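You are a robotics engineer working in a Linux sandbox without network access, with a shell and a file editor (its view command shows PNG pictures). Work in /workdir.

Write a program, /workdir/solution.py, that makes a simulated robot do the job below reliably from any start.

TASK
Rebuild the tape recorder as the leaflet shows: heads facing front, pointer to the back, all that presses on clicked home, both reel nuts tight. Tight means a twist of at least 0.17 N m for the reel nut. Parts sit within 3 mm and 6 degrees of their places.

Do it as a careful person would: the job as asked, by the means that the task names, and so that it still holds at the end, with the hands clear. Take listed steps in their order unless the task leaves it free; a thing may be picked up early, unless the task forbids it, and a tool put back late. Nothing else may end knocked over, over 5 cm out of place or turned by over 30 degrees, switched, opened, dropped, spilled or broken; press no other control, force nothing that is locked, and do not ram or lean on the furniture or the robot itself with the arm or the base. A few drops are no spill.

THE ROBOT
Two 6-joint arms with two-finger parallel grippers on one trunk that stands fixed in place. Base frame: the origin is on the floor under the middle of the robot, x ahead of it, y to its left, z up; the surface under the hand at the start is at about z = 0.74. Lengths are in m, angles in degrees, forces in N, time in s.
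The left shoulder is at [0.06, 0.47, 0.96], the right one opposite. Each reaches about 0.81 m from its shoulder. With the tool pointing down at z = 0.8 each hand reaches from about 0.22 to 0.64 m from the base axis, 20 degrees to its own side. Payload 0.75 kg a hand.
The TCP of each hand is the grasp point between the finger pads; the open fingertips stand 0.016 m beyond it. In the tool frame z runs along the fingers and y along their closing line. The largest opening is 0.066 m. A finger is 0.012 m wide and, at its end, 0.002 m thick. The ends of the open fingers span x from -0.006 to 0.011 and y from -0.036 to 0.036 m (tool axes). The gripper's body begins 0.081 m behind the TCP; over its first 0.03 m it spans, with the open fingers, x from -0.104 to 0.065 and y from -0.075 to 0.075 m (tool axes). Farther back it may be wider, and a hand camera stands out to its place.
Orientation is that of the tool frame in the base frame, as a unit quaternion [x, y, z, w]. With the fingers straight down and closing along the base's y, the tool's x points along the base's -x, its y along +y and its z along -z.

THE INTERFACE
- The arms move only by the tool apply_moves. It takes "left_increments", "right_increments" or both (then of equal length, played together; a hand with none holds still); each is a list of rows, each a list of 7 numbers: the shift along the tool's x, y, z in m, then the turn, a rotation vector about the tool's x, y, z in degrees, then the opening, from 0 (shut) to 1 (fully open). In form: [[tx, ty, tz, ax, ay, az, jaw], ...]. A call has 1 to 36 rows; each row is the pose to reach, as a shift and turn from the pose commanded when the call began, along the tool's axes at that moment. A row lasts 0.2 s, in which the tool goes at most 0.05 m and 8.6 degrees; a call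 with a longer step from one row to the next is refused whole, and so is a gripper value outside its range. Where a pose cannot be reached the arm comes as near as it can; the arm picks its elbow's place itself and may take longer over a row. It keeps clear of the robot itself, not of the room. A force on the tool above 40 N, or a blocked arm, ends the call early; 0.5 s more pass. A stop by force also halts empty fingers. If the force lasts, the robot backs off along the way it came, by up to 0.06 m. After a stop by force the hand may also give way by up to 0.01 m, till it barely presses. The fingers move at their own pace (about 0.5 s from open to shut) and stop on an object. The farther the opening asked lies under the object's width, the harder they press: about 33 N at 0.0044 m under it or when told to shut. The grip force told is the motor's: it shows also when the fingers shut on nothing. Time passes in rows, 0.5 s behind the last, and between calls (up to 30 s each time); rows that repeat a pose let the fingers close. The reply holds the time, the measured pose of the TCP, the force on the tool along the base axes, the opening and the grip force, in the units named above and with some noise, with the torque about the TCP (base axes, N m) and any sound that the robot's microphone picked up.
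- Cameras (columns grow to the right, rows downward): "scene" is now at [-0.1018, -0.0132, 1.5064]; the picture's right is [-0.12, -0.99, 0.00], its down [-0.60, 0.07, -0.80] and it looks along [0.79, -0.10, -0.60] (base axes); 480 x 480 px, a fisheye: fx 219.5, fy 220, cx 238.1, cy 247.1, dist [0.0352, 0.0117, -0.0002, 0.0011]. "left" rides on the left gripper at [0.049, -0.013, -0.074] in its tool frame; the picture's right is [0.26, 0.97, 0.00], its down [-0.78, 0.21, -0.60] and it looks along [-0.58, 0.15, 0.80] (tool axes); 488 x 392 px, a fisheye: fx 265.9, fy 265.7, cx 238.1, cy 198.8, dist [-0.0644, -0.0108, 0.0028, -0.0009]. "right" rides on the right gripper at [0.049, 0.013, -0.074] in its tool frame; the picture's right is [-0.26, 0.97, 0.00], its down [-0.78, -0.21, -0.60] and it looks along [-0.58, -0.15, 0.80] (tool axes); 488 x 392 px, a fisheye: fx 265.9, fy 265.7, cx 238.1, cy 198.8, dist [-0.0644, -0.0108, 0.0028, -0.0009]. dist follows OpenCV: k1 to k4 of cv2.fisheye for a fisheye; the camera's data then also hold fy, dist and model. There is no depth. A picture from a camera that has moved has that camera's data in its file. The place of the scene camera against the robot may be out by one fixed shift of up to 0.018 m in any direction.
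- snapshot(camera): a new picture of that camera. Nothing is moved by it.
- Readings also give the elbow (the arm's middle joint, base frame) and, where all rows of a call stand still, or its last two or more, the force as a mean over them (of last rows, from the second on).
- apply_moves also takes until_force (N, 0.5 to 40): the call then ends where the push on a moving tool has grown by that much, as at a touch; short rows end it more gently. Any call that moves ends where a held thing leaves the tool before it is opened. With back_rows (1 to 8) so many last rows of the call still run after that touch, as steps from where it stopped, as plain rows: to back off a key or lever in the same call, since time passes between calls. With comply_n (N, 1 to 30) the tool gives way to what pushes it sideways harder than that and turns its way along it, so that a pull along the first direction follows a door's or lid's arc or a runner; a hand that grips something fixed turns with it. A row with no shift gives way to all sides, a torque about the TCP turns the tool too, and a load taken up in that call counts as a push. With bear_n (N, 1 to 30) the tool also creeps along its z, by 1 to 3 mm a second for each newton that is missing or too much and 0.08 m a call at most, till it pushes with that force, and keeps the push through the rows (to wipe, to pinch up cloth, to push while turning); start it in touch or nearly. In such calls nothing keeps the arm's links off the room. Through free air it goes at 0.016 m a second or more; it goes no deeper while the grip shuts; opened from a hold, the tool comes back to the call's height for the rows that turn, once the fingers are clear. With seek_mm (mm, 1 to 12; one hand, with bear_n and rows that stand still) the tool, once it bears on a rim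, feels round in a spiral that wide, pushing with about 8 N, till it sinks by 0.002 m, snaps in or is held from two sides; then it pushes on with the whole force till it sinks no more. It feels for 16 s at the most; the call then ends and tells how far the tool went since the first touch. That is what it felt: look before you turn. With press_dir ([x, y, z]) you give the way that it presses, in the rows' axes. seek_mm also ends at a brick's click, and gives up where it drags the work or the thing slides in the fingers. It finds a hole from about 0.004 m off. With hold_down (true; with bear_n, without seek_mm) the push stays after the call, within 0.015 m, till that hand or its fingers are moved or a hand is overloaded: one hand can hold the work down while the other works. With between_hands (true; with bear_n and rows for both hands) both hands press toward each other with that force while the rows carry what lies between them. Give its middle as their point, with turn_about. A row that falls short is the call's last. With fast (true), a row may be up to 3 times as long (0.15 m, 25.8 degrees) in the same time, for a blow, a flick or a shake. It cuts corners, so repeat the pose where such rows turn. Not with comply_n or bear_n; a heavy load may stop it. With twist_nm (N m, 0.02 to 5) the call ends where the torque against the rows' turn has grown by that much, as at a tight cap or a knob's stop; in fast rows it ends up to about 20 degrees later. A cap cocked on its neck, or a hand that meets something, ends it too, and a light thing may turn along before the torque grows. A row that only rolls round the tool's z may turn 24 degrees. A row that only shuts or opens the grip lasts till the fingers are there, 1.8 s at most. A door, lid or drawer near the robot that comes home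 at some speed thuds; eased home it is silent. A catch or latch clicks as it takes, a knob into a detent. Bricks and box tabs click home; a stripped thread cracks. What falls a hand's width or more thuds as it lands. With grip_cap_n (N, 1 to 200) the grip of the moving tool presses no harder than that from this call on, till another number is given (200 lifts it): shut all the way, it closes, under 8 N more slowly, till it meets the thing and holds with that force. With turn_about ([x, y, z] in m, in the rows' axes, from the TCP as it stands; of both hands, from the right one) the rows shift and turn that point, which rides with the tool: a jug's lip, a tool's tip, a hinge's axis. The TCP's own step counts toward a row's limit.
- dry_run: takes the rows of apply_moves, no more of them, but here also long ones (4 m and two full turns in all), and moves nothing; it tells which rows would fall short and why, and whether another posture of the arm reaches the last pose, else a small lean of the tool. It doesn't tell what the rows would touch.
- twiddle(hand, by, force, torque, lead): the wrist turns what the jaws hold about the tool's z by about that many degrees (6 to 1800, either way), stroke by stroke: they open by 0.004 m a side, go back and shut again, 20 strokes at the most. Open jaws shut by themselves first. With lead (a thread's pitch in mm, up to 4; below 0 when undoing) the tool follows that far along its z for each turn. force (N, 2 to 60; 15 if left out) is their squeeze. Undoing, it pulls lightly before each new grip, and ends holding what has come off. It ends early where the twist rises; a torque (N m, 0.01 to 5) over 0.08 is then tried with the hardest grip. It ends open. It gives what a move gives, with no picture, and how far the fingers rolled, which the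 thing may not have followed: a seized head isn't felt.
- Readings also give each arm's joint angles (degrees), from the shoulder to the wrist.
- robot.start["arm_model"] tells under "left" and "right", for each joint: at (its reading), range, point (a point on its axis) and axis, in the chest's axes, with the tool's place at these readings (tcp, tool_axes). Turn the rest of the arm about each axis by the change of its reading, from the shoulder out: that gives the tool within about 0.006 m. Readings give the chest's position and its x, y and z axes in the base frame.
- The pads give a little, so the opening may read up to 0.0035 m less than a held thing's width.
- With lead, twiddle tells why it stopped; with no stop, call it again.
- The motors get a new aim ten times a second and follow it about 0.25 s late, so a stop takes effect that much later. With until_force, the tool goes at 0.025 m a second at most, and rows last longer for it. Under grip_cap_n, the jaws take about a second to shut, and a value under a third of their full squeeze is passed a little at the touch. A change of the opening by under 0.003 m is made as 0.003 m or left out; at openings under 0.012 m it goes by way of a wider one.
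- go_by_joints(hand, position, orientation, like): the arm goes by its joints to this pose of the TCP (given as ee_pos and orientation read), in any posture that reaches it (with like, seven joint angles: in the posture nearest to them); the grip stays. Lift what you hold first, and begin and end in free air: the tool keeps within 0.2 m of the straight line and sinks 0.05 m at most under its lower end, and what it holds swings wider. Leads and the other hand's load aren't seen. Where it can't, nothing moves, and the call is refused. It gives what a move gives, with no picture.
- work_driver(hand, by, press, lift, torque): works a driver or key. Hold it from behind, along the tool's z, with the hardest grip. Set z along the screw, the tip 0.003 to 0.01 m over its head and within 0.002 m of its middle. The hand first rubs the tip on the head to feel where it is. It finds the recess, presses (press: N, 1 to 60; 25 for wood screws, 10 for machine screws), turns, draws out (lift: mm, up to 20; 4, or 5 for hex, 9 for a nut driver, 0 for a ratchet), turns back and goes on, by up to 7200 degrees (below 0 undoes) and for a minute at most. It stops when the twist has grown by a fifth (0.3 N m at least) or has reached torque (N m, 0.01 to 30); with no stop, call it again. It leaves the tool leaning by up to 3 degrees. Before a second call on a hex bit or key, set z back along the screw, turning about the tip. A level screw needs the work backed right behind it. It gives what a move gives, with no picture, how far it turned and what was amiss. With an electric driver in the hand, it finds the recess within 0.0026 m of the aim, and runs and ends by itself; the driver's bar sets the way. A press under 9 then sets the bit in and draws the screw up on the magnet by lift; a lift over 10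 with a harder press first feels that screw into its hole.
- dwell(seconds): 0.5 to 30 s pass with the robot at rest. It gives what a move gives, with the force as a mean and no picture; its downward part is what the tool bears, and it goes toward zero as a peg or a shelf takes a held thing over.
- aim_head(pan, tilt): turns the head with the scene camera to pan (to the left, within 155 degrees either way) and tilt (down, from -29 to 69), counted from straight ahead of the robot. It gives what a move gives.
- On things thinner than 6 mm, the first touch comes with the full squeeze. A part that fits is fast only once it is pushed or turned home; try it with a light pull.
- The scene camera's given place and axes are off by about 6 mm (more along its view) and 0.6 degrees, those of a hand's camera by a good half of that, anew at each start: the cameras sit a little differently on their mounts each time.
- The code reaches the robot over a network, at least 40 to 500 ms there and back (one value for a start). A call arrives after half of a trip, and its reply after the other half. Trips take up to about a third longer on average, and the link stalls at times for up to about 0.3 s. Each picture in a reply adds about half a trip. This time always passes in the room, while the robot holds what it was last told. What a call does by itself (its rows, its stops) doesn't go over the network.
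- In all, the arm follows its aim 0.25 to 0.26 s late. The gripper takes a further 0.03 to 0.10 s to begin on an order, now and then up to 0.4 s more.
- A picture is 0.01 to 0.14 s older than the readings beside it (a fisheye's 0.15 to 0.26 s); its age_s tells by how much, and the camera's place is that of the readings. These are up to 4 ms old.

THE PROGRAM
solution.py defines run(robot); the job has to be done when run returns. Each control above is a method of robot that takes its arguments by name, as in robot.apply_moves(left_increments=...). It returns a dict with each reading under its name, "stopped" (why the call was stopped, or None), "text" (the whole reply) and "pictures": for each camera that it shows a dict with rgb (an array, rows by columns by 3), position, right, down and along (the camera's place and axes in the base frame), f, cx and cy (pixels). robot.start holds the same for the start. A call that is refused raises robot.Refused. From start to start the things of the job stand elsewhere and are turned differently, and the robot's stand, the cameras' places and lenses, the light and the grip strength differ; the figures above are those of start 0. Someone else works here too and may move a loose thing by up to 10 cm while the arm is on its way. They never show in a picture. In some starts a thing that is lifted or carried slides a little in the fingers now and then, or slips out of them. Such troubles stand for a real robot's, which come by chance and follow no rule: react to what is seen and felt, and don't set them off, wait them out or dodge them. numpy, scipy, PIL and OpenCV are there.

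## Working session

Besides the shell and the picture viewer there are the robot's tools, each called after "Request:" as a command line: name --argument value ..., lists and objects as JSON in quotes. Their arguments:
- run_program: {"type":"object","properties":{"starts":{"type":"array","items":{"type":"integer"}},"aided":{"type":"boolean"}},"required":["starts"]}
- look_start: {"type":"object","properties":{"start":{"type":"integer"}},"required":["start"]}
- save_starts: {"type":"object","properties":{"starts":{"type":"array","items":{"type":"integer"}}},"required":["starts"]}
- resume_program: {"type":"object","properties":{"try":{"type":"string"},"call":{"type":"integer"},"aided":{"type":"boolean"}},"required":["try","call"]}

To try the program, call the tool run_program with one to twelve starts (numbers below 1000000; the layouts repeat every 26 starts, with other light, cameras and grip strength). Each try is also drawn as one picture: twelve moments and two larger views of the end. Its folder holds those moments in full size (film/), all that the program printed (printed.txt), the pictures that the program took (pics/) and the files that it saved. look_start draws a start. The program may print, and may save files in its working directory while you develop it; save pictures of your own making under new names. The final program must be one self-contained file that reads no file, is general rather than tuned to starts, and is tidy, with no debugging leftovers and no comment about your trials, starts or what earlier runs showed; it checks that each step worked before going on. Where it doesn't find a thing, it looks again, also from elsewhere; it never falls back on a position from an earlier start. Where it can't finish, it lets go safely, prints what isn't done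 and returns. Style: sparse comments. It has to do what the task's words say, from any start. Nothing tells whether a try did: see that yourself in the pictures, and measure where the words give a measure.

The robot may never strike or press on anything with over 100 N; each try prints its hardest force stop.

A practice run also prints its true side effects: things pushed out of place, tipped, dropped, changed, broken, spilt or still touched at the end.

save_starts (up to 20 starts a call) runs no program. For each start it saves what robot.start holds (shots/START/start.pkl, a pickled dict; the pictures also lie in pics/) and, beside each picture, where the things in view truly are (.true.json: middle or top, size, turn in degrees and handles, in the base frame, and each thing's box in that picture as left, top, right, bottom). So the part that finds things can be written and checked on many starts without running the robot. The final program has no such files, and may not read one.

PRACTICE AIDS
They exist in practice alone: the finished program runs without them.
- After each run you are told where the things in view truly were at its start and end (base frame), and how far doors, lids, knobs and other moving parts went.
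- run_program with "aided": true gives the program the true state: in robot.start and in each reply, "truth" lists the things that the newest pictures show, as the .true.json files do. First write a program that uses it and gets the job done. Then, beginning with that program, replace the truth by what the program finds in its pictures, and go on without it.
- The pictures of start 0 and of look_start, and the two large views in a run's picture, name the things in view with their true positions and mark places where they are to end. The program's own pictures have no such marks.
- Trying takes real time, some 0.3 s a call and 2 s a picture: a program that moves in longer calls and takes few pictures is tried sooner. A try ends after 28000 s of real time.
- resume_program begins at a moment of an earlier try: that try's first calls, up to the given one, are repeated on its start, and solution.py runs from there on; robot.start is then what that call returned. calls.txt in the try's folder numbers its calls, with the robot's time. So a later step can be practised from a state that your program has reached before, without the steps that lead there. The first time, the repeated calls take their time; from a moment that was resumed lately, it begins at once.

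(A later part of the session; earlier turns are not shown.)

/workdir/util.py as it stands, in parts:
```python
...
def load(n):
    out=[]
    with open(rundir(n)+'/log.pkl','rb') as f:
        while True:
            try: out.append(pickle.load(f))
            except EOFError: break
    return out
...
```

```bash
cd /workdir && cat src/detect.py | tail -165; cat src/models.py
```

```text
    skin = (POINTS[kind] - MIDDLES[kind]) * np.linspace([0, 0, 1], 1, 12)[:, None]
    rise, tipped = middle[2] - apply(guess, MIDDLES[kind])[2], angle(R @ guess[2, :3], Z)
    if play > 6:
        under = skin @ R.T + middle
        middle[2] += (FLOOR.height(under, 0).clip(max=0) - under[..., 2]).max()
        evidence, flaws = evidence - 200, [angle(R[:, 2], Z) < 0.5 * angle(guess[:3, 2], Z)]
    else:
        if play < 4:
            R, middle[2] = turn(np.cross(R @ guess[2, :3], Z)) @ R, middle[2] - rise
        core = (1 - 0.003 / RADII[kind]) * skin @ R.T + middle
        flaws = [abs(rise) > 0.004, tipped > (4 + 2 * play) * DEG, (FLOOR.height(core, 0).clip(max=0) > core[..., 2] + 0.003).any()]
    evidence = min(evidence, evidence * credit * 0.75 ** sum(flaws))
    STAT[evidence] = [(e.support(0.8), e.weight.sum(), s.worth(kind, T), s.pixel(T[:3, 3])) for e, s in zip(edges, sights)]  #D
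    return evidence, pose(middle - R @ MIDDLES[kind], R)


STAT = {}  #D


def identify(sights, seed, kinds):
    """For each kind that may lie at the seed, its best poses with their evidence."""
    rough = {}
    for kind in kinds:
        each = [guesses(sight, seed, kind) for sight in sights[:2]]
        ways = [[g[way] for g in each if way in g] for way in sorted(set().union(*each))]
        rough[kind] = sorted(((np.mean([g[0] for g in way]), *max(way, key=lambda g: g[0])[1:]) for way in ways), key=lambda g: -g[0])
    top = max([g[0][0] for g in rough.values() if g], default=0)
    found = []
    for kind, options in rough.items():
        tried = []
        for worth, T, play in options:
            if worth < max(0.6 * top - 600, 0.7 * options[0][0] - 400, -400) or len(tried) > 15:
                break
            alike = sum(angle(T[:3, 2], B[:3, 2]) < 0.2 and abs(T[2, 3] - B[2, 3]) < 0.004 for B in tried)
            if kind in HEADS + REELS + ('cover',) or alike < 1 + (kind == 'knob'):
                tried.append(T)
                found.append((*weigh(sights, kind, T, play), kind))
    return sorted(found, key=lambda f: -f[0])


def best_sights(sights, p, n=4):
    """The sights that show a point best, from different directions."""
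    merit = np.array([s.shows(p) ** 2 / s.pixel(p) ** 2 for s in sights])
    rays, chosen = unit(p - np.array([s.eye for s in sights])), []
    while len(chosen) < n and merit.max() > (0.3 if chosen else 0.1):
        chosen.append(sights[merit.argmax()])
        merit = merit * (1 - np.exp(-((rays - rays[merit.argmax()]) ** 2).sum(1) / 0.05))
    return chosen


class Part:
    """A loose thing: what it may be, and what it is taken for."""

    def __init__(self, options):
        self.options, self.inspected = options, False
        self.evidence, self.T, self.kind = options[0]

    @property
    def tilt(self):
        return angle(self.T[:3, 2], Z)

    @property
    def lead(self):
        """By how much its evidence beats that of any other kind or way of lying."""
        def differs(T, kind):
            alike = np.diag(self.T[:3, :3].T @ T[:3, :3])
            return kind != self.kind or (abs(alike[2]) if kind in SYMMETRIC else alike[2]) < 0.93 or (kind in HEADS and alike[0] < 0.9)
        return self.evidence - max([w for w, T, kind in self.options if differs(T, kind)], default=0)

    @property
    def middle(self):
        return apply(self.T, MIDDLES[self.kind])

    @property
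    def level(self):
        return np.abs(self.T[2, :3]).max() > 0.9995

    def put(self, T):
        self.T, self.options = T, [(self.evidence, T, self.kind)]


def overlap(a, b):
    """Whether the middle of one part lies within the other."""
    def within(part, p):
        p = apply(inv(part.T), p)
        return any((s.normals[:-2] @ p < s.offsets[:-2] + 0.004).all() and abs(p[2] - s.middle[2]) < 0.02 for s in BULKS[part.kind])
    return within(a, b.middle) or within(b, a.middle)


def examine(sights, p, kinds):
    """Identify what lies at p, and again from its middle if that is elsewhere."""
    options, seeds = [], []
    while sights and len(seeds) < 3 and all(np.linalg.norm(p - seed) > 0.005 for seed in seeds):
        seeds.append(p)
        options = sorted(options + identify(sights, p, kinds), key=lambda o: -o[0])
        p = Part(options).middle if options and options[0][0] > 0 else p
    return [o for o in options if overlap(Part(options), Part([o]))]


def find_parts(sights, wanted, known, hints, admits):
    """The wanted parts that the sights show beside the known ones, at the hints or at any other admitted place."""
    for sight in sights:
        for part in known:
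            sight.explain(part.kind, part.T)
    found, tried, hints, seeds = [], [], list(hints), None
    missing = Counter(wanted) - Counter(part.kind for part in known)
    while hints or missing and (not known or Counter(wanted) - Counter(part.kind for part in known + found)):
        if not hints and seeds is None:
            seeds = sorted(((area ** 0.3 / s.pixel(p) * s.shows(p), *p) for s in sights for p, area in s.seeds()
                            if area > 45 and s.pixel(p) < 1.4 and p[0] < 0.26 and admits(p)), reverse=True)
        kinds = sorted(set(wanted if hints else missing))
        fresh = hints or [np.array(p) for merit, *p in seeds if merit > 1 and all(np.linalg.norm(p - q) > 0.012 for q in tried)]
        if not fresh:
            break
        p = fresh.pop(0)
        options = examine(best_sights(sights, p), p, kinds)
        part = options and Part(options)
        if part and part.evidence > PLAUSIBLE and admits(part.middle) and not any(overlap(part, other) for other in known + found):
            found.append(part)
            seeds = None
            for s in sights:
                s.explain(part.kind, part.T)
        else:
            tried.append(p)
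    return found


def sort_out(parts, wanted):
    """Share the wanted kinds out among the parts; gives those that got one."""
    worth = np.array([[max([w for w, _, k in part.options if k == kind], default=0) / part.options[0][0] ** 0.5
                       for kind in wanted] for part in parts]).reshape(len(parts), len(wanted))
    chosen = []
    for i, j in zip(*optimize.linear_sum_assignment(-np.maximum(worth, 0))):
        if worth[i, j] > 5:
            parts[i].evidence, parts[i].T, parts[i].kind = next(o for o in parts[i].options if o[2] == wanted[j])
            chosen.append(parts[i])
    return chosen


def find_leaflet(views):
    """The pose of the leaflet, by its bright border against what lies behind."""
    t = np.linspace(0.03, 0.97, 32)[:, None]
    rim = np.vstack([a + (b - a) * t for a, b in zip(SHEET, np.roll(SHEET, -1, 0))])
    inward = np.repeat(unit(np.roll(SHEET, -2, 0) - np.roll(SHEET, -1, 0)), len(t), 0)
    maps = []
    for view in views:
        h, w = view.image.shape[:2]
        uv = np.stack(np.meshgrid(np.arange(0, w, 4), np.arange(0, h, 4)), -1)
        depth, _, owner = coats(view.T[:3, 3], view.rays(uv), [(BENCH[:2], np.eye(4))] + view.carried())
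        hidden = cv2.resize(cv2.dilate((owner >= 0).astype(np.uint8), square(3)), (w, h)) > 0
        maps.append(np.where(hidden, np.nan, cv2.GaussianBlur(tones(view.image)[..., 0], (0, 0), 1)))
    best = np.array([0.24, 0, 0])
    for span, n, width in (((0.08, 0.08, 0.32), (17, 17, 17), 0.008), ((0.01, 0.01, 0.04), (9, 9, 9), 0.004)):
        grid = np.stack(np.meshgrid(*[np.linspace(-s, s, k) for s, k in zip(span, n)]), -1).reshape(-1, 3) + best
        frames = np.array([pose([x, y, TABLE * MM], about_z(a)) for x, y, a in grid])
        points = np.stack([rim + inward * width, rim - inward * width]) @ np.swapaxes(frames[:, None, :3, :3], -1, -2)
        score = 0
        for view, light in zip(views, maps):
            uv = view.project(points + frames[:, None, None, :3, 3])
            seen = view.inside(uv)
            u, v = np.moveaxis((uv * seen[..., None]).round().astype(int), -1, 0)
            value = np.where(seen, light[v, u], np.nan)
            score = score + np.nansum(np.clip(value[:, 0] - value[:, 1], -0.15, 0.2), 1)
        best = grid[score.argmax()]
    return frames[score.argmax()]


# ---------------------------------------------------------------- the bench, in mm

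# The bench frame has its origin on the mat under the middle of the deck, x away from the robot.
DECK = 68.0
TABLE = -11.6
MAT = (-197.7, 138.0, -388.5, 388.5)
BLOCK, RACK = 9.7, 9.6
HEAD_X, HEAD_Y = -49.0, (38.0, 8.0, -22.0)
COVER_AT = (-52.0, 8.0)
POSTS = ((-30.0, 116.0), (-30.0, -116.0), (-68.0, -80.0))
SHAFT = (-86.1, 112.0)
STANDS = ((65.5, 318.0), (65.5, -318.0))
SLOTS = ((-53.0, 252.5), (-53.0, 290.5), (-53.0, 328.5))
SPINDLES = ((52.2, 68.0), (52.2, -68.0))


def recorder():
    d = DECK
    s = [box(-110, 110, -140, 140, d - 1, d, CREAM), box(-115, 115, -145, 145, 3, d - 1, DARK, trust=0),
         box(-63.9, -39.5, -35.2, 51.1, d, d + BLOCK, GREY),
         box(-106, -80.3, -16.5, 32.5, d, d + 4.5, DARK), box(-103.3, -83, -14.1, 30.1, d + 4.5, d + 4.8, WHITE),
         round_bar(-49.4, -80, 5.8, d, d + 5.8, DARK), round_bar(-49.4, -80, 2.6, d, d + 27.7, STEEL),
         Solid(ring(*SHAFT, 7.1, d, 6), ring(*SHAFT, 7.1, d + 2.9, 6), BRASS), round_bar(*SHAFT, 2.9, d, d + 12.6, BRASS)]
    for y, paint in zip(HEAD_Y, (DARK, RED, BLUE)):
        s += [round_bar(HEAD_X, y + k, 1.6, d + BLOCK, d + BLOCK + 0.03, BLACK) for k in (-4.5, 4.5)]
        s.append(box(-69.9, -66.1, y - 8, y + 8, d, d + 0.03, paint))
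    steps = [(p, 3.8, 23, 2.9, 35.2) for p in SPINDLES] + [(p, 5.8, 12.2, 2.9, 33.9) for p in POSTS]
    steps += [((COVER_AT[0], COVER_AT[1] + k), 4.7, 18.7, 2.4, 26.9) for k in (-52.1, 52.1)]
    for p, r0, z0, r1, z1 in steps:
        s += [round_bar(*p, r0, d, d + z0, STEEL), round_bar(*p, r1, d + z0, d + z1, STEEL)]
    return s + [round_bar(*p, 9.9, d, d + 0.8, DARK) for p in SPINDLES]


BENCH = recorder() + [
    box(*MAT, TABLE, 0, WOOD, top=TEAL), box(-233, 460, -598, 598, -40, TABLE, WOOD, top=STONE, trust=0),
    box(-195.2, -178.9, -42.3, 42.3, 0, 0.05, WHITE), box(-66.3, -42.1, 238.5, 343, 0, RACK, WHITE, trust=0.3)]
BENCH += [round_bar(*p, 15, 0, 9, WHITE, trust=0) for p in STANDS]

SHEET = np.array([(0, -208, 0), (0, 208, 0), (140, 208, 272), (140, -208, 272)]) * MM
LEAFLET = [box(14 * i - 3, 150, -213, 213, 0, 27.6 * i + 22, WHITE) for i in range(11)]


def finger(s):
    """The finger on the tool's side s, with the gripper shut."""
    def section(z, x0, x1, y0, y1):
        return [(x0, s * y0, z), (x1, s * y0, z), (x1, s * y1, z), (x0, s * y1, z)]
    tip, waist = section(16, -0.65, 9.24, -0.11, 1.67), section(-37.9, -20.31, 19.7, 5.4, 25.72)
    lobe = [ring(17.96, -49.5, 9.88, s * y, 20)[:, [0, 2, 1]] for y in (7.3, 26.58)]
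    return [Solid(tip, waist, BLACK), Solid(waist, section(-55.9, -26.88, 21, 7.24, 27.7), BLACK),
            Solid(*lobe, BLACK, trust=0.5),
            Solid(section(-55.9, -26, 25, 8, 27), section(-85, -26, 25, 9, 27), BLACK, trust=0)]


FINGERS = (finger(1), finger(-1))
JAW = 0.066


def fingers(opening):
    return [(FINGERS[0], pose([0, opening / 2, 0])), (FINGERS[1], pose([0, -opening / 2, 0]))]


# ---------------------------------------------------------------- the parts, in mm, standing as they do when fitted

def spot(r, z, paint):
    return round_bar(0, 0, r, z - 0.03, z + 0.03, paint)


def head(paint):
    bulge = prism([(-8.6 - 3.5 * (1 - t * t), 7.5 * t) for t in np.linspace(-1, 1, 7)], 0.7, 16.5, STEEL)
    pins = [round_bar(0, y, 1.2, -9, 0, BRASS, n=8, trust=0.5) for y in (-4.5, 4.5)]
    return [box(-8.6, 6.1, -7.7, 7.7, 0, 17.6, paint), bulge] + pins


def cover(trust):
    return [box(x0, x1, -y, y, z0, z1, paint, trust=trust) for x0, x1, y, z0, z1, paint in (
        (-18.7, 18.7, 62, 13, 15, DARK), (-18.7, -16.7, 62, 0, 13, DARK), (16.7, 18.7, 62, 0, 13, DARK), (-3.1, 3.1, 56, 15, 15.3, WHITE))]


def reel(paint):
    def sector(r0, r1, a0, a1, z):
        return prism([(r * np.cos(a), r * np.sin(a)) for r, a in ((r0, a0), (r1, a0), (r1, a1), (r0, a1))], z, z + 0.6, paint)
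    s = [round_bar(0, 0, 21.9, 0, 10.5, paint, n=32), spot(5.3, 10.5, BLACK)]
    for z in (0, 9.9):
        s += [sector(44.3, 51.1, a * DEG, (a + 12) * DEG, z) for a in range(0, 360, 12)]
        s += [sector(20, 47, (a - 17.6) * DEG, (a + 17.6) * DEG, z) for a in (0, 120, 240)]
    return s


SHAPES = {
    'black head': head(DARK), 'red head': head(RED), 'blue head': head(BLUE),
    'cover': cover(1.0),
    'pinch roller': [round_bar(0, 0, 13, 0, 13.7, DARK), round_bar(0, 0, 6.5, -0.03, 13.73, BRASS),
                     round_bar(0, 0, 3.7, -0.06, 13.76, BLACK)],
    'guide roller': [round_bar(0, 0, 9.75, z, z + 1.6, STEEL) for z in (0, 12.2)]
    + [round_bar(0, 0, 7.8, 1.6, 12.2, STEEL), round_bar(0, 0, 3.6, -0.03, 13.83, BLACK)],
    'cap': [round_bar(0, 0, 7.35, 0, 9.9, CREAM), spot(3.2, 0, GREY)],
    'knob': [round_bar(0, 0, 14.1, 0, 0.7, DARK), round_bar(0, 0, 14.1, 0.7, 2.9, DARK, r1=10.9, trust=0),
             round_bar(0, 0, 10.9, 2.9, 16, DARK), round_bar(0, 0, 10.9, 16, 17.3, DARK, r1=9.6), spot(3.3, 0, BLACK),
             box(1, 11.2, -0.95, 0.95, 17, 17.5, WHITE), box(10.6, 11.2, -0.8, 0.8, 3.5, 16, WHITE)],
    'platform': [round_bar(0, 0, 26.1, 0, 10, STEEL), round_bar(0, 0, 25.7, 10, 12.3, DARK),
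                 spot(4.25, 12.3, BLACK)],
    'red reel': reel(RED) + [round_bar(0, 0, 28, 0.6, 9.9, TAPE, n=32)], 'silver reel': reel(STEEL),
    'nut': [round_bar(0, 0, 11.95, 4.2, 13.9, DARK), round_bar(0, 0, 7.5, 0, 4.2, DARK, trust=0.3),
            spot(3.2, 13.9, BLACK)]}
HEADS, REELS = ('black head', 'red head', 'blue head'), ('red reel', 'silver reel')
BULKS = {**SHAPES, **dict.fromkeys(REELS, [round_bar(0, 0, 51.1, 0, 10.5, STEEL)])}
LANDMARKS = {'cover': cover(0.25), **{kind: BULKS[kind] for kind in ('platform', *REELS)}}
POINTS = {kind: np.vstack([s.points for s in solids]) for kind, solids in SHAPES.items()}
MIDDLES = {kind: solids[0].middle * [1, 1, 0] + Z * POINTS[kind][:, 2].max() / 2 for kind, solids in SHAPES.items()}
MIDDLES['red reel'] = MIDDLES['silver reel']
RADII = {kind: np.linalg.norm(POINTS[kind] - MIDDLES[kind], axis=1).max() for kind in SHAPES}


def seat(p, z):
    return pose(np.array([*p, DECK + z]) * MM)


# The leaflet's order: the kind, its seats, how far above its seat it meets its post (mm), and whether it clicks home.
STEPS = [(kind, [seat((HEAD_X, y), BLOCK)], 9.0, True) for kind, y in zip(HEADS, HEAD_Y)] + [
    ('cover', [seat(COVER_AT, 18.0)], 8.9, True),
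    ('pinch roller', [seat(POSTS[2], 12.2)], 21.7, False),
    ('guide roller', [seat(p, 12.2) for p in POSTS[:2]], 21.7, False),
    ('cap', [seat(p, 26.4) for p in POSTS], 7.5, True),
    ('knob', [seat(SHAFT, 3.2)], 9.4, True),
    ('platform', [seat(p, 1.6) for p in SPINDLES], 33.6, False),
    ('red reel', [seat(SPINDLES[0], 13.9)], 21.3, False),
    ('silver reel', [seat(SPINDLES[1], 13.9)], 21.3, False),
    ('nut', [seat(p, 30.7) for p in SPINDLES], 4.5, False)]
# A nut's seat is the start of its thread.
THREAD, PITCH = 6 * MM, 1 * MM
```

```bash
cd /workdir && for s in 160 161 163 165 166 171 172 174 162 167 168 170; do echo "== $s"; grep -a -E "Trying again|LOST|Looking|END|Traceback|Error" runs/016_start$s/out.txt | sort | uniq -c | cut -c1-140; done
```

```text
== 160
      1 END ['red reel'] t 2941.8
      1 LOST the red reel could not be fitted
      1 Trying again: the part slipped out of the fingers.
     15 Trying again: the red reel is not where it was.
== 161
      1 END ['platform'] t 1959.5
      1 LOST the platform could not be fitted
     16 Trying again: no hand can take the platform to its place.
      1 Trying again: the left hand cannot reach its goal.
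== 163
      1 END [] t 1942.2
      1 Trying again: the fingers did not get hold of the nut.
      1 Trying again: the platform is not where it was.
== 165
      1 END ['nut'] t 2686.5
      1 LOST the nut cannot be made out
      6 Trying again: the nut does not go onto its post.
== 166
      1 LOST the pinch roller cannot be made out
      1 Traceback (most recent call last):
      3 Trying again: no hand can take the pinch roller to its place.
      1 Trying again: the part slipped out of the fingers.
      9 Trying again: the silver reel is not where it was.
== 171
      1 END ['knob'] t 1680.7
      1 LOST the knob cannot be made out
      3 Trying again: no hand can take the knob to its place.
== 172
      1 END [] t 1628.5
== 174
      1 END ['nut'] t 2189.6
      1 LOST the nut cannot be made out
      1 Trying again: the nut is not on its post.
== 162
      1 END [] t 1944.6
      1 Trying again: the part slipped out of the fingers.
== 167
      1 END [] t 2036.9
      1 Trying again: the right hand cannot reach its goal.
== 168
      1 END [] t 1119.3
== 170
      1 END [] t 1908.2
      1 Trying again: the part slipped out of the fingers.
```

```bash
cd /workdir && awk '/===== red reel/,/===== silver/' runs/016_start160/out.txt | cut -c1-200 | head -60; echo; awk '/===== silver reel/,0' runs/016_start166/out.txt | cut -c1-200 | head -50
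```

```text
===== red reel
453 t811 r travel miss [-1.2  1.5  0.2 -0.1 -0.  -0.2] F [6. 1. 1.] open 66.0 
454 t816 l travel miss [ 0.1  0.5 -0.8  0.2 -0.2 -0.1] F [-10.   0.   2.] open 65.8 
455 look l sup 0.89 corr [ 0.7 -0.6 -0.3 -0.2 -0.2 -0.1]
456 t821 l travel miss [-1.8 -0.9  0.4 -0.3  0.5 -0.2] F [-0. -0. -4.] open 65.8 
457 look l sup 0.96 corr [ 0.2 -1.4  1.4 -0.3 -0.3  0.2]
      found 37114 lead 37114 red reel at [ 65.5 318.8  14.9] yaw 100 tilt 0 TRUE off [ 1.  -0.8 -1.2] yaw -20 tilt 0
   plan red reel cost 1.8 left SEAT w 56 [ 65 321  16] hd 99 lean -25 -> [51 70 88] hd 119 lean -25 
458 t828 l travel miss [ 0.4  0.2  0.6  0.2 -0.3 -0.1] F [10. -3. -4.] open 65.8 
459 look l sup 0.89 corr [-0.6  2.  -1.8  0.5  0.4 -0. ]
      sighted 0.79 [ 0.   0.4 -1.  -0.  -0.   0.4] red reel at [ 65.6 319.2  13.8] yaw 100 tilt 0 TRUE off [ 0.9 -1.2 -0.1] yaw -20 tilt 0
464 t834 l at the grasp [-0.3 -0.6 -1. ] F [-11.   1.   1.] open 65.8 
Trying again: the part slipped out of the fingers.
472 t845 l travel miss [-1.   0.2 -0.7  0.3  0.1  0.1] F [-13.  -1.   3.] open 65.5 
473 look l sup 0.87 corr [ 0.8 -0.9 -0.  -0.3 -0.1 -0.1]
474 t850 l travel miss [-0.   0.1  1.1 -0.3  0.2 -0. ] F [ 3. -1. -4.] open 65.5 
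475 look l sup 0.95 corr [ 0.2 -1.2  1.1 -0.2 -0.3  0.1]
      found 15500 lead 18568 red reel at [ 66.9 325.6  14.9] yaw 102 tilt 0 TRUE off [ 0.6 -1.6  4.8] yaw -19 tilt 17
   plan red reel cost 2.3 left SEAT w 56 [ 66 328  16] hd 101 lean -25 -> [51 70 88] hd 119 lean -25 
476 t859 l travel miss [ 0.4  0.7  0.6  0.1  0.2 -0.1] F [ 9. -1. -4.] open 65.5 
477 look l sup 0.92 corr [-0.6  1.8 -1.7  0.4  0.4 -0. ]
      sighted 0.32 [-2.5 -4.6  1.   0.   0.  -3.4] red reel at [ 64.5 321.   15.9] yaw 98 tilt 0 TRUE off [3.  3.  3.8] yaw -19 tilt 17
Trying again: the red reel is not where it was.
481 t865 l travel miss [-0.9 -1.  -0.4  0.2  0.  -0.3] F [-12.  -1.   2.] open 65.5 
482 look l sup 0.84 corr [ 0.1 -0.9  0.3 -0.1 -0.1 -0.1]
483 t870 l travel miss [ 0.5  0.6  0.6 -0.4  0.2  0.3] F [ 3. -1. -4.] open 65.5 
484 look l sup 0.96 corr [ 0.5 -1.   0.6 -0.2 -0.3  0.1]
      found 15591 lead 20881 red reel at [ 67.1 325.6  14.9] yaw 102 tilt 0 TRUE off [ 0.4 -1.6  4.8] yaw -19 tilt 17
   plan red reel cost 2.3 left SEAT w 56 [ 65 324  16] hd 41 lean +24 -> [50 70 88] hd -45 lean +25 
485 t876 l travel miss [ 0.8 -1.2  0.4 -0.2 -0.1  0.1] F [11. -4. -4.] open 65.5 
486 look l sup 0.91 corr [ 0.1  1.8  0.7  0.3  0.  -0. ]
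      sighted 0.20 [-0.   0.7  0.1 -0.  -0.   1.9] red reel at [ 67.  326.3  15. ] yaw 104 tilt 0 TRUE off [ 0.5 -2.3  4.7] yaw -19 tilt 17
Trying again: the red reel is not where it was.
490 t884 l travel miss [ 0.2  1.7  0.5  0.7  0.  -0.2] F [-13.  -1.   0.] open 65.5 
491 look l sup 0.85 corr [-0.6 -0.7 -1.8 -0.1  0.2 -0.2]
492 t888 l travel miss [ 1.3 -2.1  0.7 -0.5 -0.   0.1] F [13. -5. -0.] open 65.5 
493 look l sup 0.88 corr [ 0.7 -0.8  1.3 -0.1 -0.2  0. ]
494 t903 l travel miss [-1.6 -0.9 -1.9  0.1  0.1 -0.1] F [-12.  -1.   1.] open 65.5 
495 look l sup 0.67 corr [-1.8 -1.9 -0.9 -0.6  0.5 -0. ]
496 t907 l travel miss [ 1.9 -1.2  2.8 -0.4  0.1 -0. ] F [-7.  4.  0.] open 65.5 
497 look l sup 0.93 corr [-0.7  2.  -0.5  0.7  0.3  0.1]
498 t918 l travel miss [-2.7 -0.1  0.2  0.   0.   0.2] F [11. -6.  0.] open 65.5 
499 look l sup 0.86 corr [ 0.2 -0.2 -0.2 -0.2  0.  -0.2]
500 t921 l travel miss [-0.6  1.1 -0.3  0.4 -0.2 -0.1] F [ 8. -1. -1.] open 65.5 
501 look l sup 0.70 corr [ 0.4 -3.6  0.9 -0.1 -0.5  0. ]
502 t933 l travel miss [ 2.5 -0.5 -0.8 -0.1 -0.3  0.1] F [-8. -1. -0.] open 65.5 
503 look l sup 0.68 corr [ 0.7  1.6 -1.2 -0.2  0.1 -0.1]
504 t938 l travel miss [ 0.4  2.1  2.6 -0.2  0.   0.4] F [-10.   8.   2.] open 65.5 
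505 look l sup 0.88 corr [-1.   2.5 -0.7  0.5  0.1  0.4]
506 t951 l travel miss [-0.3  1.2 -0.8  0.2 -0.2 -0.4] F [ 6. -4. -2.] open 65.5 
507 look l sup 0.83 corr [-0.1 -1.   0.2 -0.5  0.1 -0.2]
508 t953 l travel miss [ 1.2 -0.1 -0.5 -0.2  0.2  0.1] F [ 6. -4. -2.] open 65.5 
509 look l sup 0.85 corr [ 0.1 -3.2  0.5  0.2 -0.1  0. ]
510 t962 l travel miss [ 1.7  1.7 -1.4  0.4 -0.1  0. ] F [-12.   6.   0.] open 65.5 
511 look l sup 0.83 corr [ 1.3  4.1 -1.5  0.4 -0.1  0.2]
512 t970 l travel miss [-0.5 -1.4  1.2 -0.2  0.4  0. ] F [-11.  11.  -3.] open 65.5 
513 look l sup 0.83 corr [-0.3 -1.2  1.  -0.6 -0.5 -0. ]
514 t978 l travel miss [ 2.4 -2.2 -1.7 -0.3  0.1  0.3] F [ 6. -6. -1.] open 65.5 
515 look l sup 0.75 corr [ 1.   0.3 -3.8  0.3 -0.6 -0.2]
516 t982 l travel miss [-2.4 -1.1  2.   0.3 -0.6 -0.4] F [ 6. -1.  2.] open 65.5 

===== silver reel
711 t1534 l travel miss [ 0.   0.2  0.  -0.2 -0.2 -0.2] F [ 6. -2.  1.] open 65.9 
712 t1538 r travel miss [ 0.1  1.7 -1.5 -0.3  0.1  0.4] F [-11.   0.   2.] open 65.9 
713 look r sup 0.83 corr [-0.2 -0.   0.6  0.  -0.2  0.1]
714 t1543 r travel miss [-0.3  0.8  2.3  0.7  0.1  0.1] F [-1.  0. -4.] open 65.9 
715 look r sup 0.95 corr [-1.4  0.9 -1.3  0.2  0.2 -0.2]
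      found 33057 lead 33057 silver reel at [  65.4 -318.7   14.9] yaw 20 tilt 0 TRUE off [ 1.1  0.7 -1.2] yaw 20 tilt 0
   plan silver reel cost 1.7 right SEAT w 44 [  65 -321   16] hd -99 lean -30 -> [ 51 -70  88] hd -120 lean -29 
716 t1550 r travel miss [-0.3 -1.6 -0.8 -0.4  0.   0.1] F [11.  2. -5.] open 65.9 
717 look r sup 0.97 corr [ 1.2 -0.9  1.6 -0.1 -0.2  0.2]
      sighted 0.72 [-0.1 -0.1  0.5  0.  -0.  -0. ] silver reel at [  65.3 -318.8   15.4] yaw 20 tilt 0 TRUE off [ 1.2  0.8 -1.7] yaw 20 tilt 0
720 t1554 r at the grasp [-0.7  0.6 -0.4] F [-4. -0.  3.] open 55.1 
Trying again: the part slipped out of the fingers.
728 t1565 r travel miss [ 0.3 -0.2 -1.8 -0.1 -0.   0. ] F [-11.   1.   3.] open 65.9 
729 look r sup 0.86 corr [-0.   0.1 -0.3 -0.2  0.  -0.1]
730 t1570 r travel miss [-0.9  1.4  0.8  0.3 -0.1 -0.2] F [ 4.  2. -3.] open 65.9 
731 look r sup 0.89 corr [-1.   0.5 -0.5  0.1  0.1 -0. ]
      found 24458 lead 24458 silver reel at [  47.4 -314.6   14.9] yaw 41 tilt 0 TRUE off [1.1 0.6 2.8] yaw 40 tilt 14
732 t1582 r travel miss [ 0.4 -2.3 -1.5 -0.2  0.   0.3] F [-2. -0.  2.] open 65.9 
733 look r sup 0.83 corr [ 1.1 -0.3  0.9  0.  -0.1  0.1]
734 t1587 r travel miss [1.2 0.7 2.6 0.2 0.1 0.1] F [ 4.  1. -4.] open 65.9 
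735 look r sup 0.87 corr [-1.2  0.8 -0.2  0.2  0.1 -0.1]
      found 24358 lead 24358 silver reel at [  47.2 -314.4   14.9] yaw 41 tilt 0 TRUE off [1.3 0.4 2.8] yaw 40 tilt 14
   plan silver reel cost 2.2 right SEAT w 44 [  48 -317   16] hd -79 lean -29 -> [ 51 -70  88] hd -120 lean -29 
736 t1596 r travel miss [-1.6  0.  -1.2 -0.4  0.2 -0.1] F [-0.  0.  2.] open 65.9 
737 look r sup 0.84 corr [ 1.  -0.6  0.6 -0.2 -0.1  0. ]
      sighted 0.34 [ 3.2  0.6  0.3 -0.  -0.   4.3] silver reel at [  50.5 -313.9   15.1] yaw 45 tilt 0 TRUE off [-2.  -0.1  2.6] yaw 40 tilt 14
Trying again: the silver reel is not where it was.
741 t1602 r travel miss [-1.3  0.  -1.7 -0.   0.   0. ] F [-4. -0.  2.] open 65.9 
742 look r sup 0.84 corr [ 0.8 -0.2  0.2 -0.1 -0.1  0. ]
743 t1606 r travel miss [ 0.3  1.2  2.3  0.2 -0.4 -0.2] F [ 1.  1. -4.] open 65.9 
744 look r sup 0.89 corr [-1.3  0.4 -0.7  0.2 -0.1 -0.4]
      found 24442 lead 24442 silver reel at [  47.3 -314.5   14.9] yaw 41 tilt 0 TRUE off [1.2 0.5 2.8] yaw 40 tilt 14
   plan silver reel cost 2.0 right SEAT w 44 [  48 -317   16] hd -79 lean -29 -> [ 51 -70  88] hd -120 lean -29 
745 t1616 r travel miss [ 3.3 -1.4  0.9  0.  -0.4 -0.2] F [-8. -2.  2.] open 65.9 
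746 look r sup 0.87 corr [ 1.3 -0.1  0.7 -0.  -0.1  0.4]
      sighted 0.33 [ 1.8 -0.   0.9  0.  -0.   1.5] silver reel at [  49.2 -314.5   15.7] yaw 42 tilt 0 TRUE off [-0.7  0.5  2. ] yaw 40 tilt 14
Trying again: the silver reel is not where it was.
750 t1622 r travel miss [-2.  -0.6 -1.2 -0.4 -0.2  0. ] F [2. 0. 2.] open 65.9 
751 look r sup 0.84 corr [-0.5  0.1 -0.3 -0.1  0.2  0.1]
752 t1626 r travel miss [ 0.1  0.2  2.2  0.1 -0.1 -0.1] F [ 1. -0. -5.] open 65.9 
753 look r sup 0.90 corr [-0.9  0.9 -1.2  0.1  0.1 -0.2]
      found 24460 lead 24460 silver reel at [  47.3 -314.5   14.9] yaw 41 tilt 0 TRUE off [1.2 0.5 2.8] yaw 40 tilt 14
   plan silver reel cost 2.4 right SEAT w 44 [  45 -314   16] hd 160 lean -30 -> [ 51 -70  88] hd -120 lean -29 
754 t1636 r travel miss [ 0.1  0.5 -0.5  0.6  0.  -0.1] F [ 8.  5. -4.] open 65.9 
755 look r sup 0.77 corr [ 0.1 -1.   1.7 -0.2  0.  -0.1]
      sighted 0.32 [-1.2  0.3 -0.  -0.  -0.   0.4] silver reel at [  46.  -314.2   14.9] yaw 41 tilt 0 TRUE off [2.5 0.2 2.8] yaw 40 tilt 14
Trying again: the silver reel is not where it was.
759 t1644 r travel miss [-0.1  1.7  1.3 -0.4 -0.   0.7] F [-9. -2.  1.] open 65.9 
760 look r sup 0.79 corr [-0.1 -0.8  0.2  0.1 -0.1  0.2]
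```

```bash
cd /workdir && cat lib.py util.py t_v.py t_cap.py | head -150
```

```text
import re
for _f in ['geom','solids','models','arm','locate','plan','detect','grips','devtools']: exec(open(f'/workdir/src/{_f}.py').read())
from util import *
np.set_printoptions(precision=2,suppress=True,linewidth=200)
def draw(view, edge_sets, sc=2, roi=None):
    im=cv2.resize(np.clip(view.image,0,255).astype(np.uint8),None,fx=sc,fy=sc,interpolation=cv2.INTER_CUBIC)
    for e in edge_sets:
        ok=(e.strength*np.exp(-.5*e.offset**2)).max(1,initial=0)
        for p,o in zip(e.uv,ok):
            q=(p+.5)*sc-.5
            cv2.circle(im,(int(q[0]*16),int(q[1]*16)),12,(0,255,0) if o>.4 else (255,0,255),-1,cv2.LINE_AA,4)
    if roi is not None:
        x,y,r=roi; im=cv2.getRectSubPix(im,(int(2*r*sc),int(2*r*sc)),(float(x*sc),float(y*sc)))
    return im[::-1,::-1]
def render(view, placed):
    h,w=view.image.shape[:2]
    uv=np.stack(np.meshgrid(np.arange(w),np.arange(h)),-1).reshape(-1,2)
    _,sh,p,_=cast(view.T[:3,3],view.rays(uv),placed)
    return (PAINTS[p,:3]*np.exp(-.7*sh[:,None])).reshape(h,w,3).clip(0,255).astype(np.uint8)
def views(run):
    out={};last=None
    for n,name,kw,res in load(run):
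        if isinstance(res,dict) and 't' in res: last=res
        if isinstance(res,dict):
            for c,p in res.get('pictures',{}).items():
                v=View(p);v.name=c;v.read=last;v.T0=v.T.copy();v.truth=res.get('truth');v.n=n
                if c!='scene': v.tool=pose(last[c+'_ee_pos'],Rotation.from_quat(last[c+'_orientation']).as_matrix());v.open=last[c+'_opening']
                out[n if n else c]=v
    return out
def noted(run):
    """views with the notes the program made"""
    out=[];v=None;last=None
    for n,name,kw,res in load(run):
        if isinstance(res,dict) and 't' in res: last=res
        if name=='snapshot':
            c=kw['camera'];v=View(res['pictures'][c]);v.name=c;v.n=n;v.truth=res.get('truth');v.read=last;v.T0=v.T.copy()
        if name=='view':
            v.label=kw['label'];v.info=res;v.T=res['T'].copy()
            if 'mount' in res: v.riders=[(s,inv(res['mount'])@T) for s,T in fingers(res['opening'])]
            out.append(v)
    return out
def u8(v): return np.clip(v.image,0,255).astype(np.uint8)
def crop(v,p,r,size=240,im=None,gamma=1):
    uv=v.project(np.asarray(p,float)); rp=r/np.linalg.norm(p-v.T[:3,3])*v.f[0]
    s=size/(2*rp); M=np.array([[-s,0,size/2+s*uv[0]],[0,-s,size/2+s*uv[1]]])
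    out=cv2.warpAffine(u8(v) if im is None else im,M,(size,size),flags=cv2.INTER_CUBIC)
    return (255*(out/255.)**gamma).astype(np.uint8),M
LAY=pickle.load(open('/workdir/layouts.pkl','rb'))
def origin(s):
    o=LAY[s%26][0]; return np.array([0.4765 if o[0] < .5 else 0.5265, round(o[1] / .025) * .025, 0.7513])
S9=[0,1,2,3,6,8,11,12,13,14,17,19]
import pickle, glob, numpy as np, cv2
def rundir(n): return glob.glob('/workdir/runs/%03d_*' % n)[0] if isinstance(n,int) else '/workdir/runs/%03d_start%d' % n
def load(n):
    out=[]
    with open(rundir(n)+'/log.pkl','rb') as f:
        while True:
            try: out.append(pickle.load(f))
            except EOFError: break
    return out
def mont(ims, cols, out, sc=1, labels=None):
    L=[]
    for i,a in enumerate(ims):
        if sc!=1: a=cv2.resize(a,None,fx=sc,fy=sc,interpolation=cv2.INTER_CUBIC if sc>1 else cv2.INTER_AREA)
        a=np.ascontiguousarray(a).copy()
        if labels is not None: cv2.putText(a,str(labels[i]),(3,14),0,0.5,(255,255,0),1)
        L.append(a)
    H=max(a.shape[0] for a in L);W=max(a.shape[1] for a in L)
    rows=(len(L)+cols-1)//cols
    M=np.zeros((rows*H,cols*W,3),np.uint8)
    for i,a in enumerate(L): M[i//cols*H:i//cols*H+a.shape[0],i%cols*W:i%cols*W+a.shape[1]]=a
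    cv2.imwrite(out,M[...,::-1])
import sys
from lib import *
run,s=int(sys.argv[1]),int(sys.argv[2]); ns=[int(a) for a in sys.argv[3:]]
ims=[]
for v in noted((run,s)):
    if v.n in ns:
        i=v.info
        others=[(BULKS[k] if k in REELS else SHAPES[k],T) for k,T in i['parts'] if not (i['held'] and k==i['held'][0] and np.linalg.norm(T[:3,3]-i['held'][1][:3,3])<0)]
        if i['held']: others.append((BULKS[i['held'][0]],i['held'][1]))
        e=Edges(v,[(BENCH,np.eye(4))],others+[(LEAFLET,i['leaflet'])]+v.carried(),4)
        print(v.n,e.support()/e.weight.sum(),e.weight.sum())
        ims.append(np.ascontiguousarray(draw(v,[e],2)))
mont(ims,2,'v/a.png')
import sys
G={}; exec(open('/workdir/solution.py').read(),G); globals().update(G)
import pickle
class R: pass
D=G['_Logged'].__new__(G['_Logged']); D._r=R(); 
cell=D.back('runs/014_start138/keep_780.pkl'); G['DEV']=D; D.truth=None
print('leaflet',cell.backdrop[0][1][:3,3]/MM,np.arctan2(*cell.backdrop[0][1][1::-1,0])/DEG)
T=resting('cap',about_y(np.pi),TABLE,np.array([.1712,-.0557,0]),Z)
relief=cell.relief()
for arm in cell.arms:
    print(arm.name,'shoulder',apply(arm.base,arm.shoulder)/MM)
    p=apply(T,MIDDLES['cap'])
    rows=[]
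    for h in range(-180,180,10):
        for lean in range(-60,70,5):
          for roll in (-30,-20,-10,0,10,20,30):
            R_=facing(h*DEG,lean*DEG)@turn(X*roll*DEG); tool=pose(p+Z*.002-R_@PAD,R_)[None]
            pc=posture_cost(arm,tool)[0]
            if np.isfinite(pc):
                o=.0147+.007
                rows.append((h,lean,roll,pc,relief.room(tool,both_sides(TIP_POINTS,o),0)[0]/MM,relief.room(tool,both_sides(SHANK_POINTS,o),0)[0]/MM,relief.room(tool,BODY_POINTS,0)[0]/MM))
    rows=np.array(rows); print(len(rows))
    if len(rows):
        for roll in (0,10,20,30):
            r=rows[np.abs(rows[:,2])==roll]
            print(r[np.argsort(-r[:,5:].min(1))[:5]].round(1))
```

```bash
cd /workdir && cat > t_log.py <<'E'
import sys
from util import *
run,s,a,b=map(int,sys.argv[1:5])
for n,name,kw,res in load((run,s)):
    if a<=n<=b and isinstance(res,dict) and 'text' in res:
        h='left' if 'left_increments' in kw or kw.get('camera')=='left' else 'right'
        rows=kw.get(h+'_increments',[])
        tail=' '.join(res['text'].split('head pan, tilt')[-1].split('\n')[1:])
        print(n,name[:5],h[0],'rows',len(rows),np.round(np.array(rows[-1])*[1000,1000,1000,1,1,1,66],1) if rows else '',{k:v for k,v in kw.items() if 'incre' not in k and k!='camera'},'t',res.get('t'),res.get(h+'_ee_pos'),'F',res.get(h+'_wrist_force'),'op',res.get(h+'_opening'),res.get(h+'_gripper_force'),res.get('stopped'),tail[:200])
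E
python t_log.py 16 160 459 471 | cut -c1-330; python t_log.py 16 166 717 727 | cut -c1-330; python t_v.py 16 160 459 473 475 477
```

```text
459 snaps l rows 0  {} t None None F None op None None None 
460 apply l rows 4 [-14.5   3.1  28.6  -1.    0.   -0.7  66. ] {} t 829.5 [0.5958, 0.3082, 0.801] F [-2.0, 0.1, 3.5] op 0.0658 0.0 None 
461 apply l rows 2 [10.6 -1.5 -5.7  0.8  0.5  1.1 66. ] {} t 830.5 [0.5967, 0.3049, 0.8016] F [2.7, -0.3, -0.5] op 0.0658 0.0 None 
462 apply l rows 2 [-5.1 -1.7 -2.3  0.  -0.3 -0.9 66. ] {} t 831.5 [0.5967, 0.3056, 0.8012] F [5.0, -0.9, -1.6] op 0.0658 0.1 None 
463 apply l rows 4 [-14.5   3.4  23.3  -0.8  -0.3  -0.2  66. ] {} t 832.8 [0.597, 0.3048, 0.7877] F [1.0, 0.3, 6.5] op 0.066 0.2 None 
464 apply l rows 2 [ 4.5 -2.8 -1.8  0.5  0.1  0.2 66. ] {} t 833.8 [0.5962, 0.3062, 0.7828] F [-11.4, 0.9, 1.3] op 0.0658 0.0 None 
465 apply l rows 1 [0. 0. 0. 0. 0. 0. 0.] {} t 835.3 [0.5964, 0.3063, 0.7828] F [-7.8, 1.0, 2.3] op 0.0542 33.0 None 
466 apply l rows 3 [ 14.8  -1.  -24.2   0.7   0.4   0.4   0. ] {} t 836.4 [0.5978, 0.3075, 0.7984] F [10.2, -0.2, -5.4] op 0.0542 33.7 None 
467 apply l rows 3 [  8.5  -3.4 -15.7   0.6   0.1   0.2   0. ] {} t 838.3 [0.5978, 0.3069, 0.8164] F [1.1, -0.1, -0.5] op 0.0 25.4 stopped in row 3 (left hand): the held thing left the tool; the commanded pose is now the measured one stopped in row 3 (left hand): the held thing left the tool; the commanded pose is now the measur
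468 apply l rows 2 [0. 0. 0. 0. 0. 0. 0.] {} t 839.3 [0.5978, 0.307, 0.8164] F [1.1, -0.9, -0.1] op 0.0 26.0 None 
469 apply l rows 1 [0. 0. 0. 0. 0. 0. 7.] {} t 840.2 [0.5978, 0.307, 0.8164] F [-4.8, 1.2, 0.0] op 0.006 0.0 None 
470 apply l rows 3 [ 15.1  -2.6 -25.6   0.8   0.4   0.4   7. ] {} t 841.4 [0.5974, 0.3079, 0.8338] F [0.3, 0.3, -4.3] op 0.006 0.0 None 
471 apply l rows 3 [  5.1   0.2 -11.4  -0.2  -0.3   0.1   7. ] {} t 842.6 [0.5968, 0.3076, 0.8463] F [0.7, -0.2, -4.7] op 0.006 0.1 None 
717 snaps r rows 0  {} t None None F None op None None None 
718 apply r rows 4 [-10.1  -5.8  29.1   1.2   0.1  -0.1  54.8] {} t 1552.0 [0.5906, -0.3046, 0.7955] F [0.3, 0.5, 2.1] op 0.0551 0.1 None 
719 apply r rows 2 [-1.3 -1.8  1.2  0.5 -0.4  0.5 54.8] {} t 1553.0 [0.5879, -0.304, 0.7927] F [-1.1, -0.7, 1.9] op 0.0551 0.1 None 
720 apply r rows 4 [-10.    2.2  14.6  -0.3   0.2  -0.2  54.8] {} t 1554.4 [0.5873, -0.3032, 0.7743] F [-3.5, -0.4, 2.6] op 0.0551 0.1 None 
721 apply r rows 1 [0. 0. 0. 0. 0. 0. 0.] {} t 1555.9 [0.5894, -0.3049, 0.7746] F [-0.2, -0.5, 3.6] op 0.0425 28.3 None 
722 apply r rows 3 [ 15.2   4.7 -26.5  -1.4   0.4   0.    0. ] {} t 1557.1 [0.5886, -0.3039, 0.788] F [6.5, 1.6, -4.7] op 0.0436 0.6 None 
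723 apply r rows 3 [  9.1   0.8 -12.6  -0.1   0.   -0.3   0. ] {} t 1558.2 [0.5896, -0.3051, 0.7929] F [-1.6, 0.4, 0.4] op 0.0 21.9 stopped in row 1 (right hand): the held thing left the tool; the commanded pose is now the measured one stopped in row 1 (right hand): the held thing left the tool; the commanded pose is now the mea
724 apply r rows 2 [0. 0. 0. 0. 0. 0. 0.] {} t 1559.2 [0.5896, -0.3051, 0.7929] F [-1.0, -0.6, 1.0] op 0.0 22.3 None 
725 apply r rows 1 [0. 0. 0. 0. 0. 0. 7.] {} t 1560.2 [0.5891, -0.306, 0.7926] F [-6.9, -1.1, -0.2] op 0.0061 0.1 None 
726 apply r rows 3 [ 14.7   2.8 -25.1  -0.9  -0.1  -0.6   7. ] {} t 1561.3 [0.5892, -0.307, 0.8106] F [2.2, 0.9, -3.5] op 0.0061 0.1 None 
727 apply r rows 3 [  5.8   0.1 -11.8  -0.1  -0.3   0.2   7. ] {} t 1562.5 [0.589, -0.3083, 0.8234] F [1.4, -0.7, -4.7] op 0.0061 0.0 None 
459 0.8878961316251107 190.33149766784172
473 0.8739090518095163 281.71497344516075
475 0.9480798576228747 137.8508105249687
477 0.9199957508495564 194.06126961830037
```

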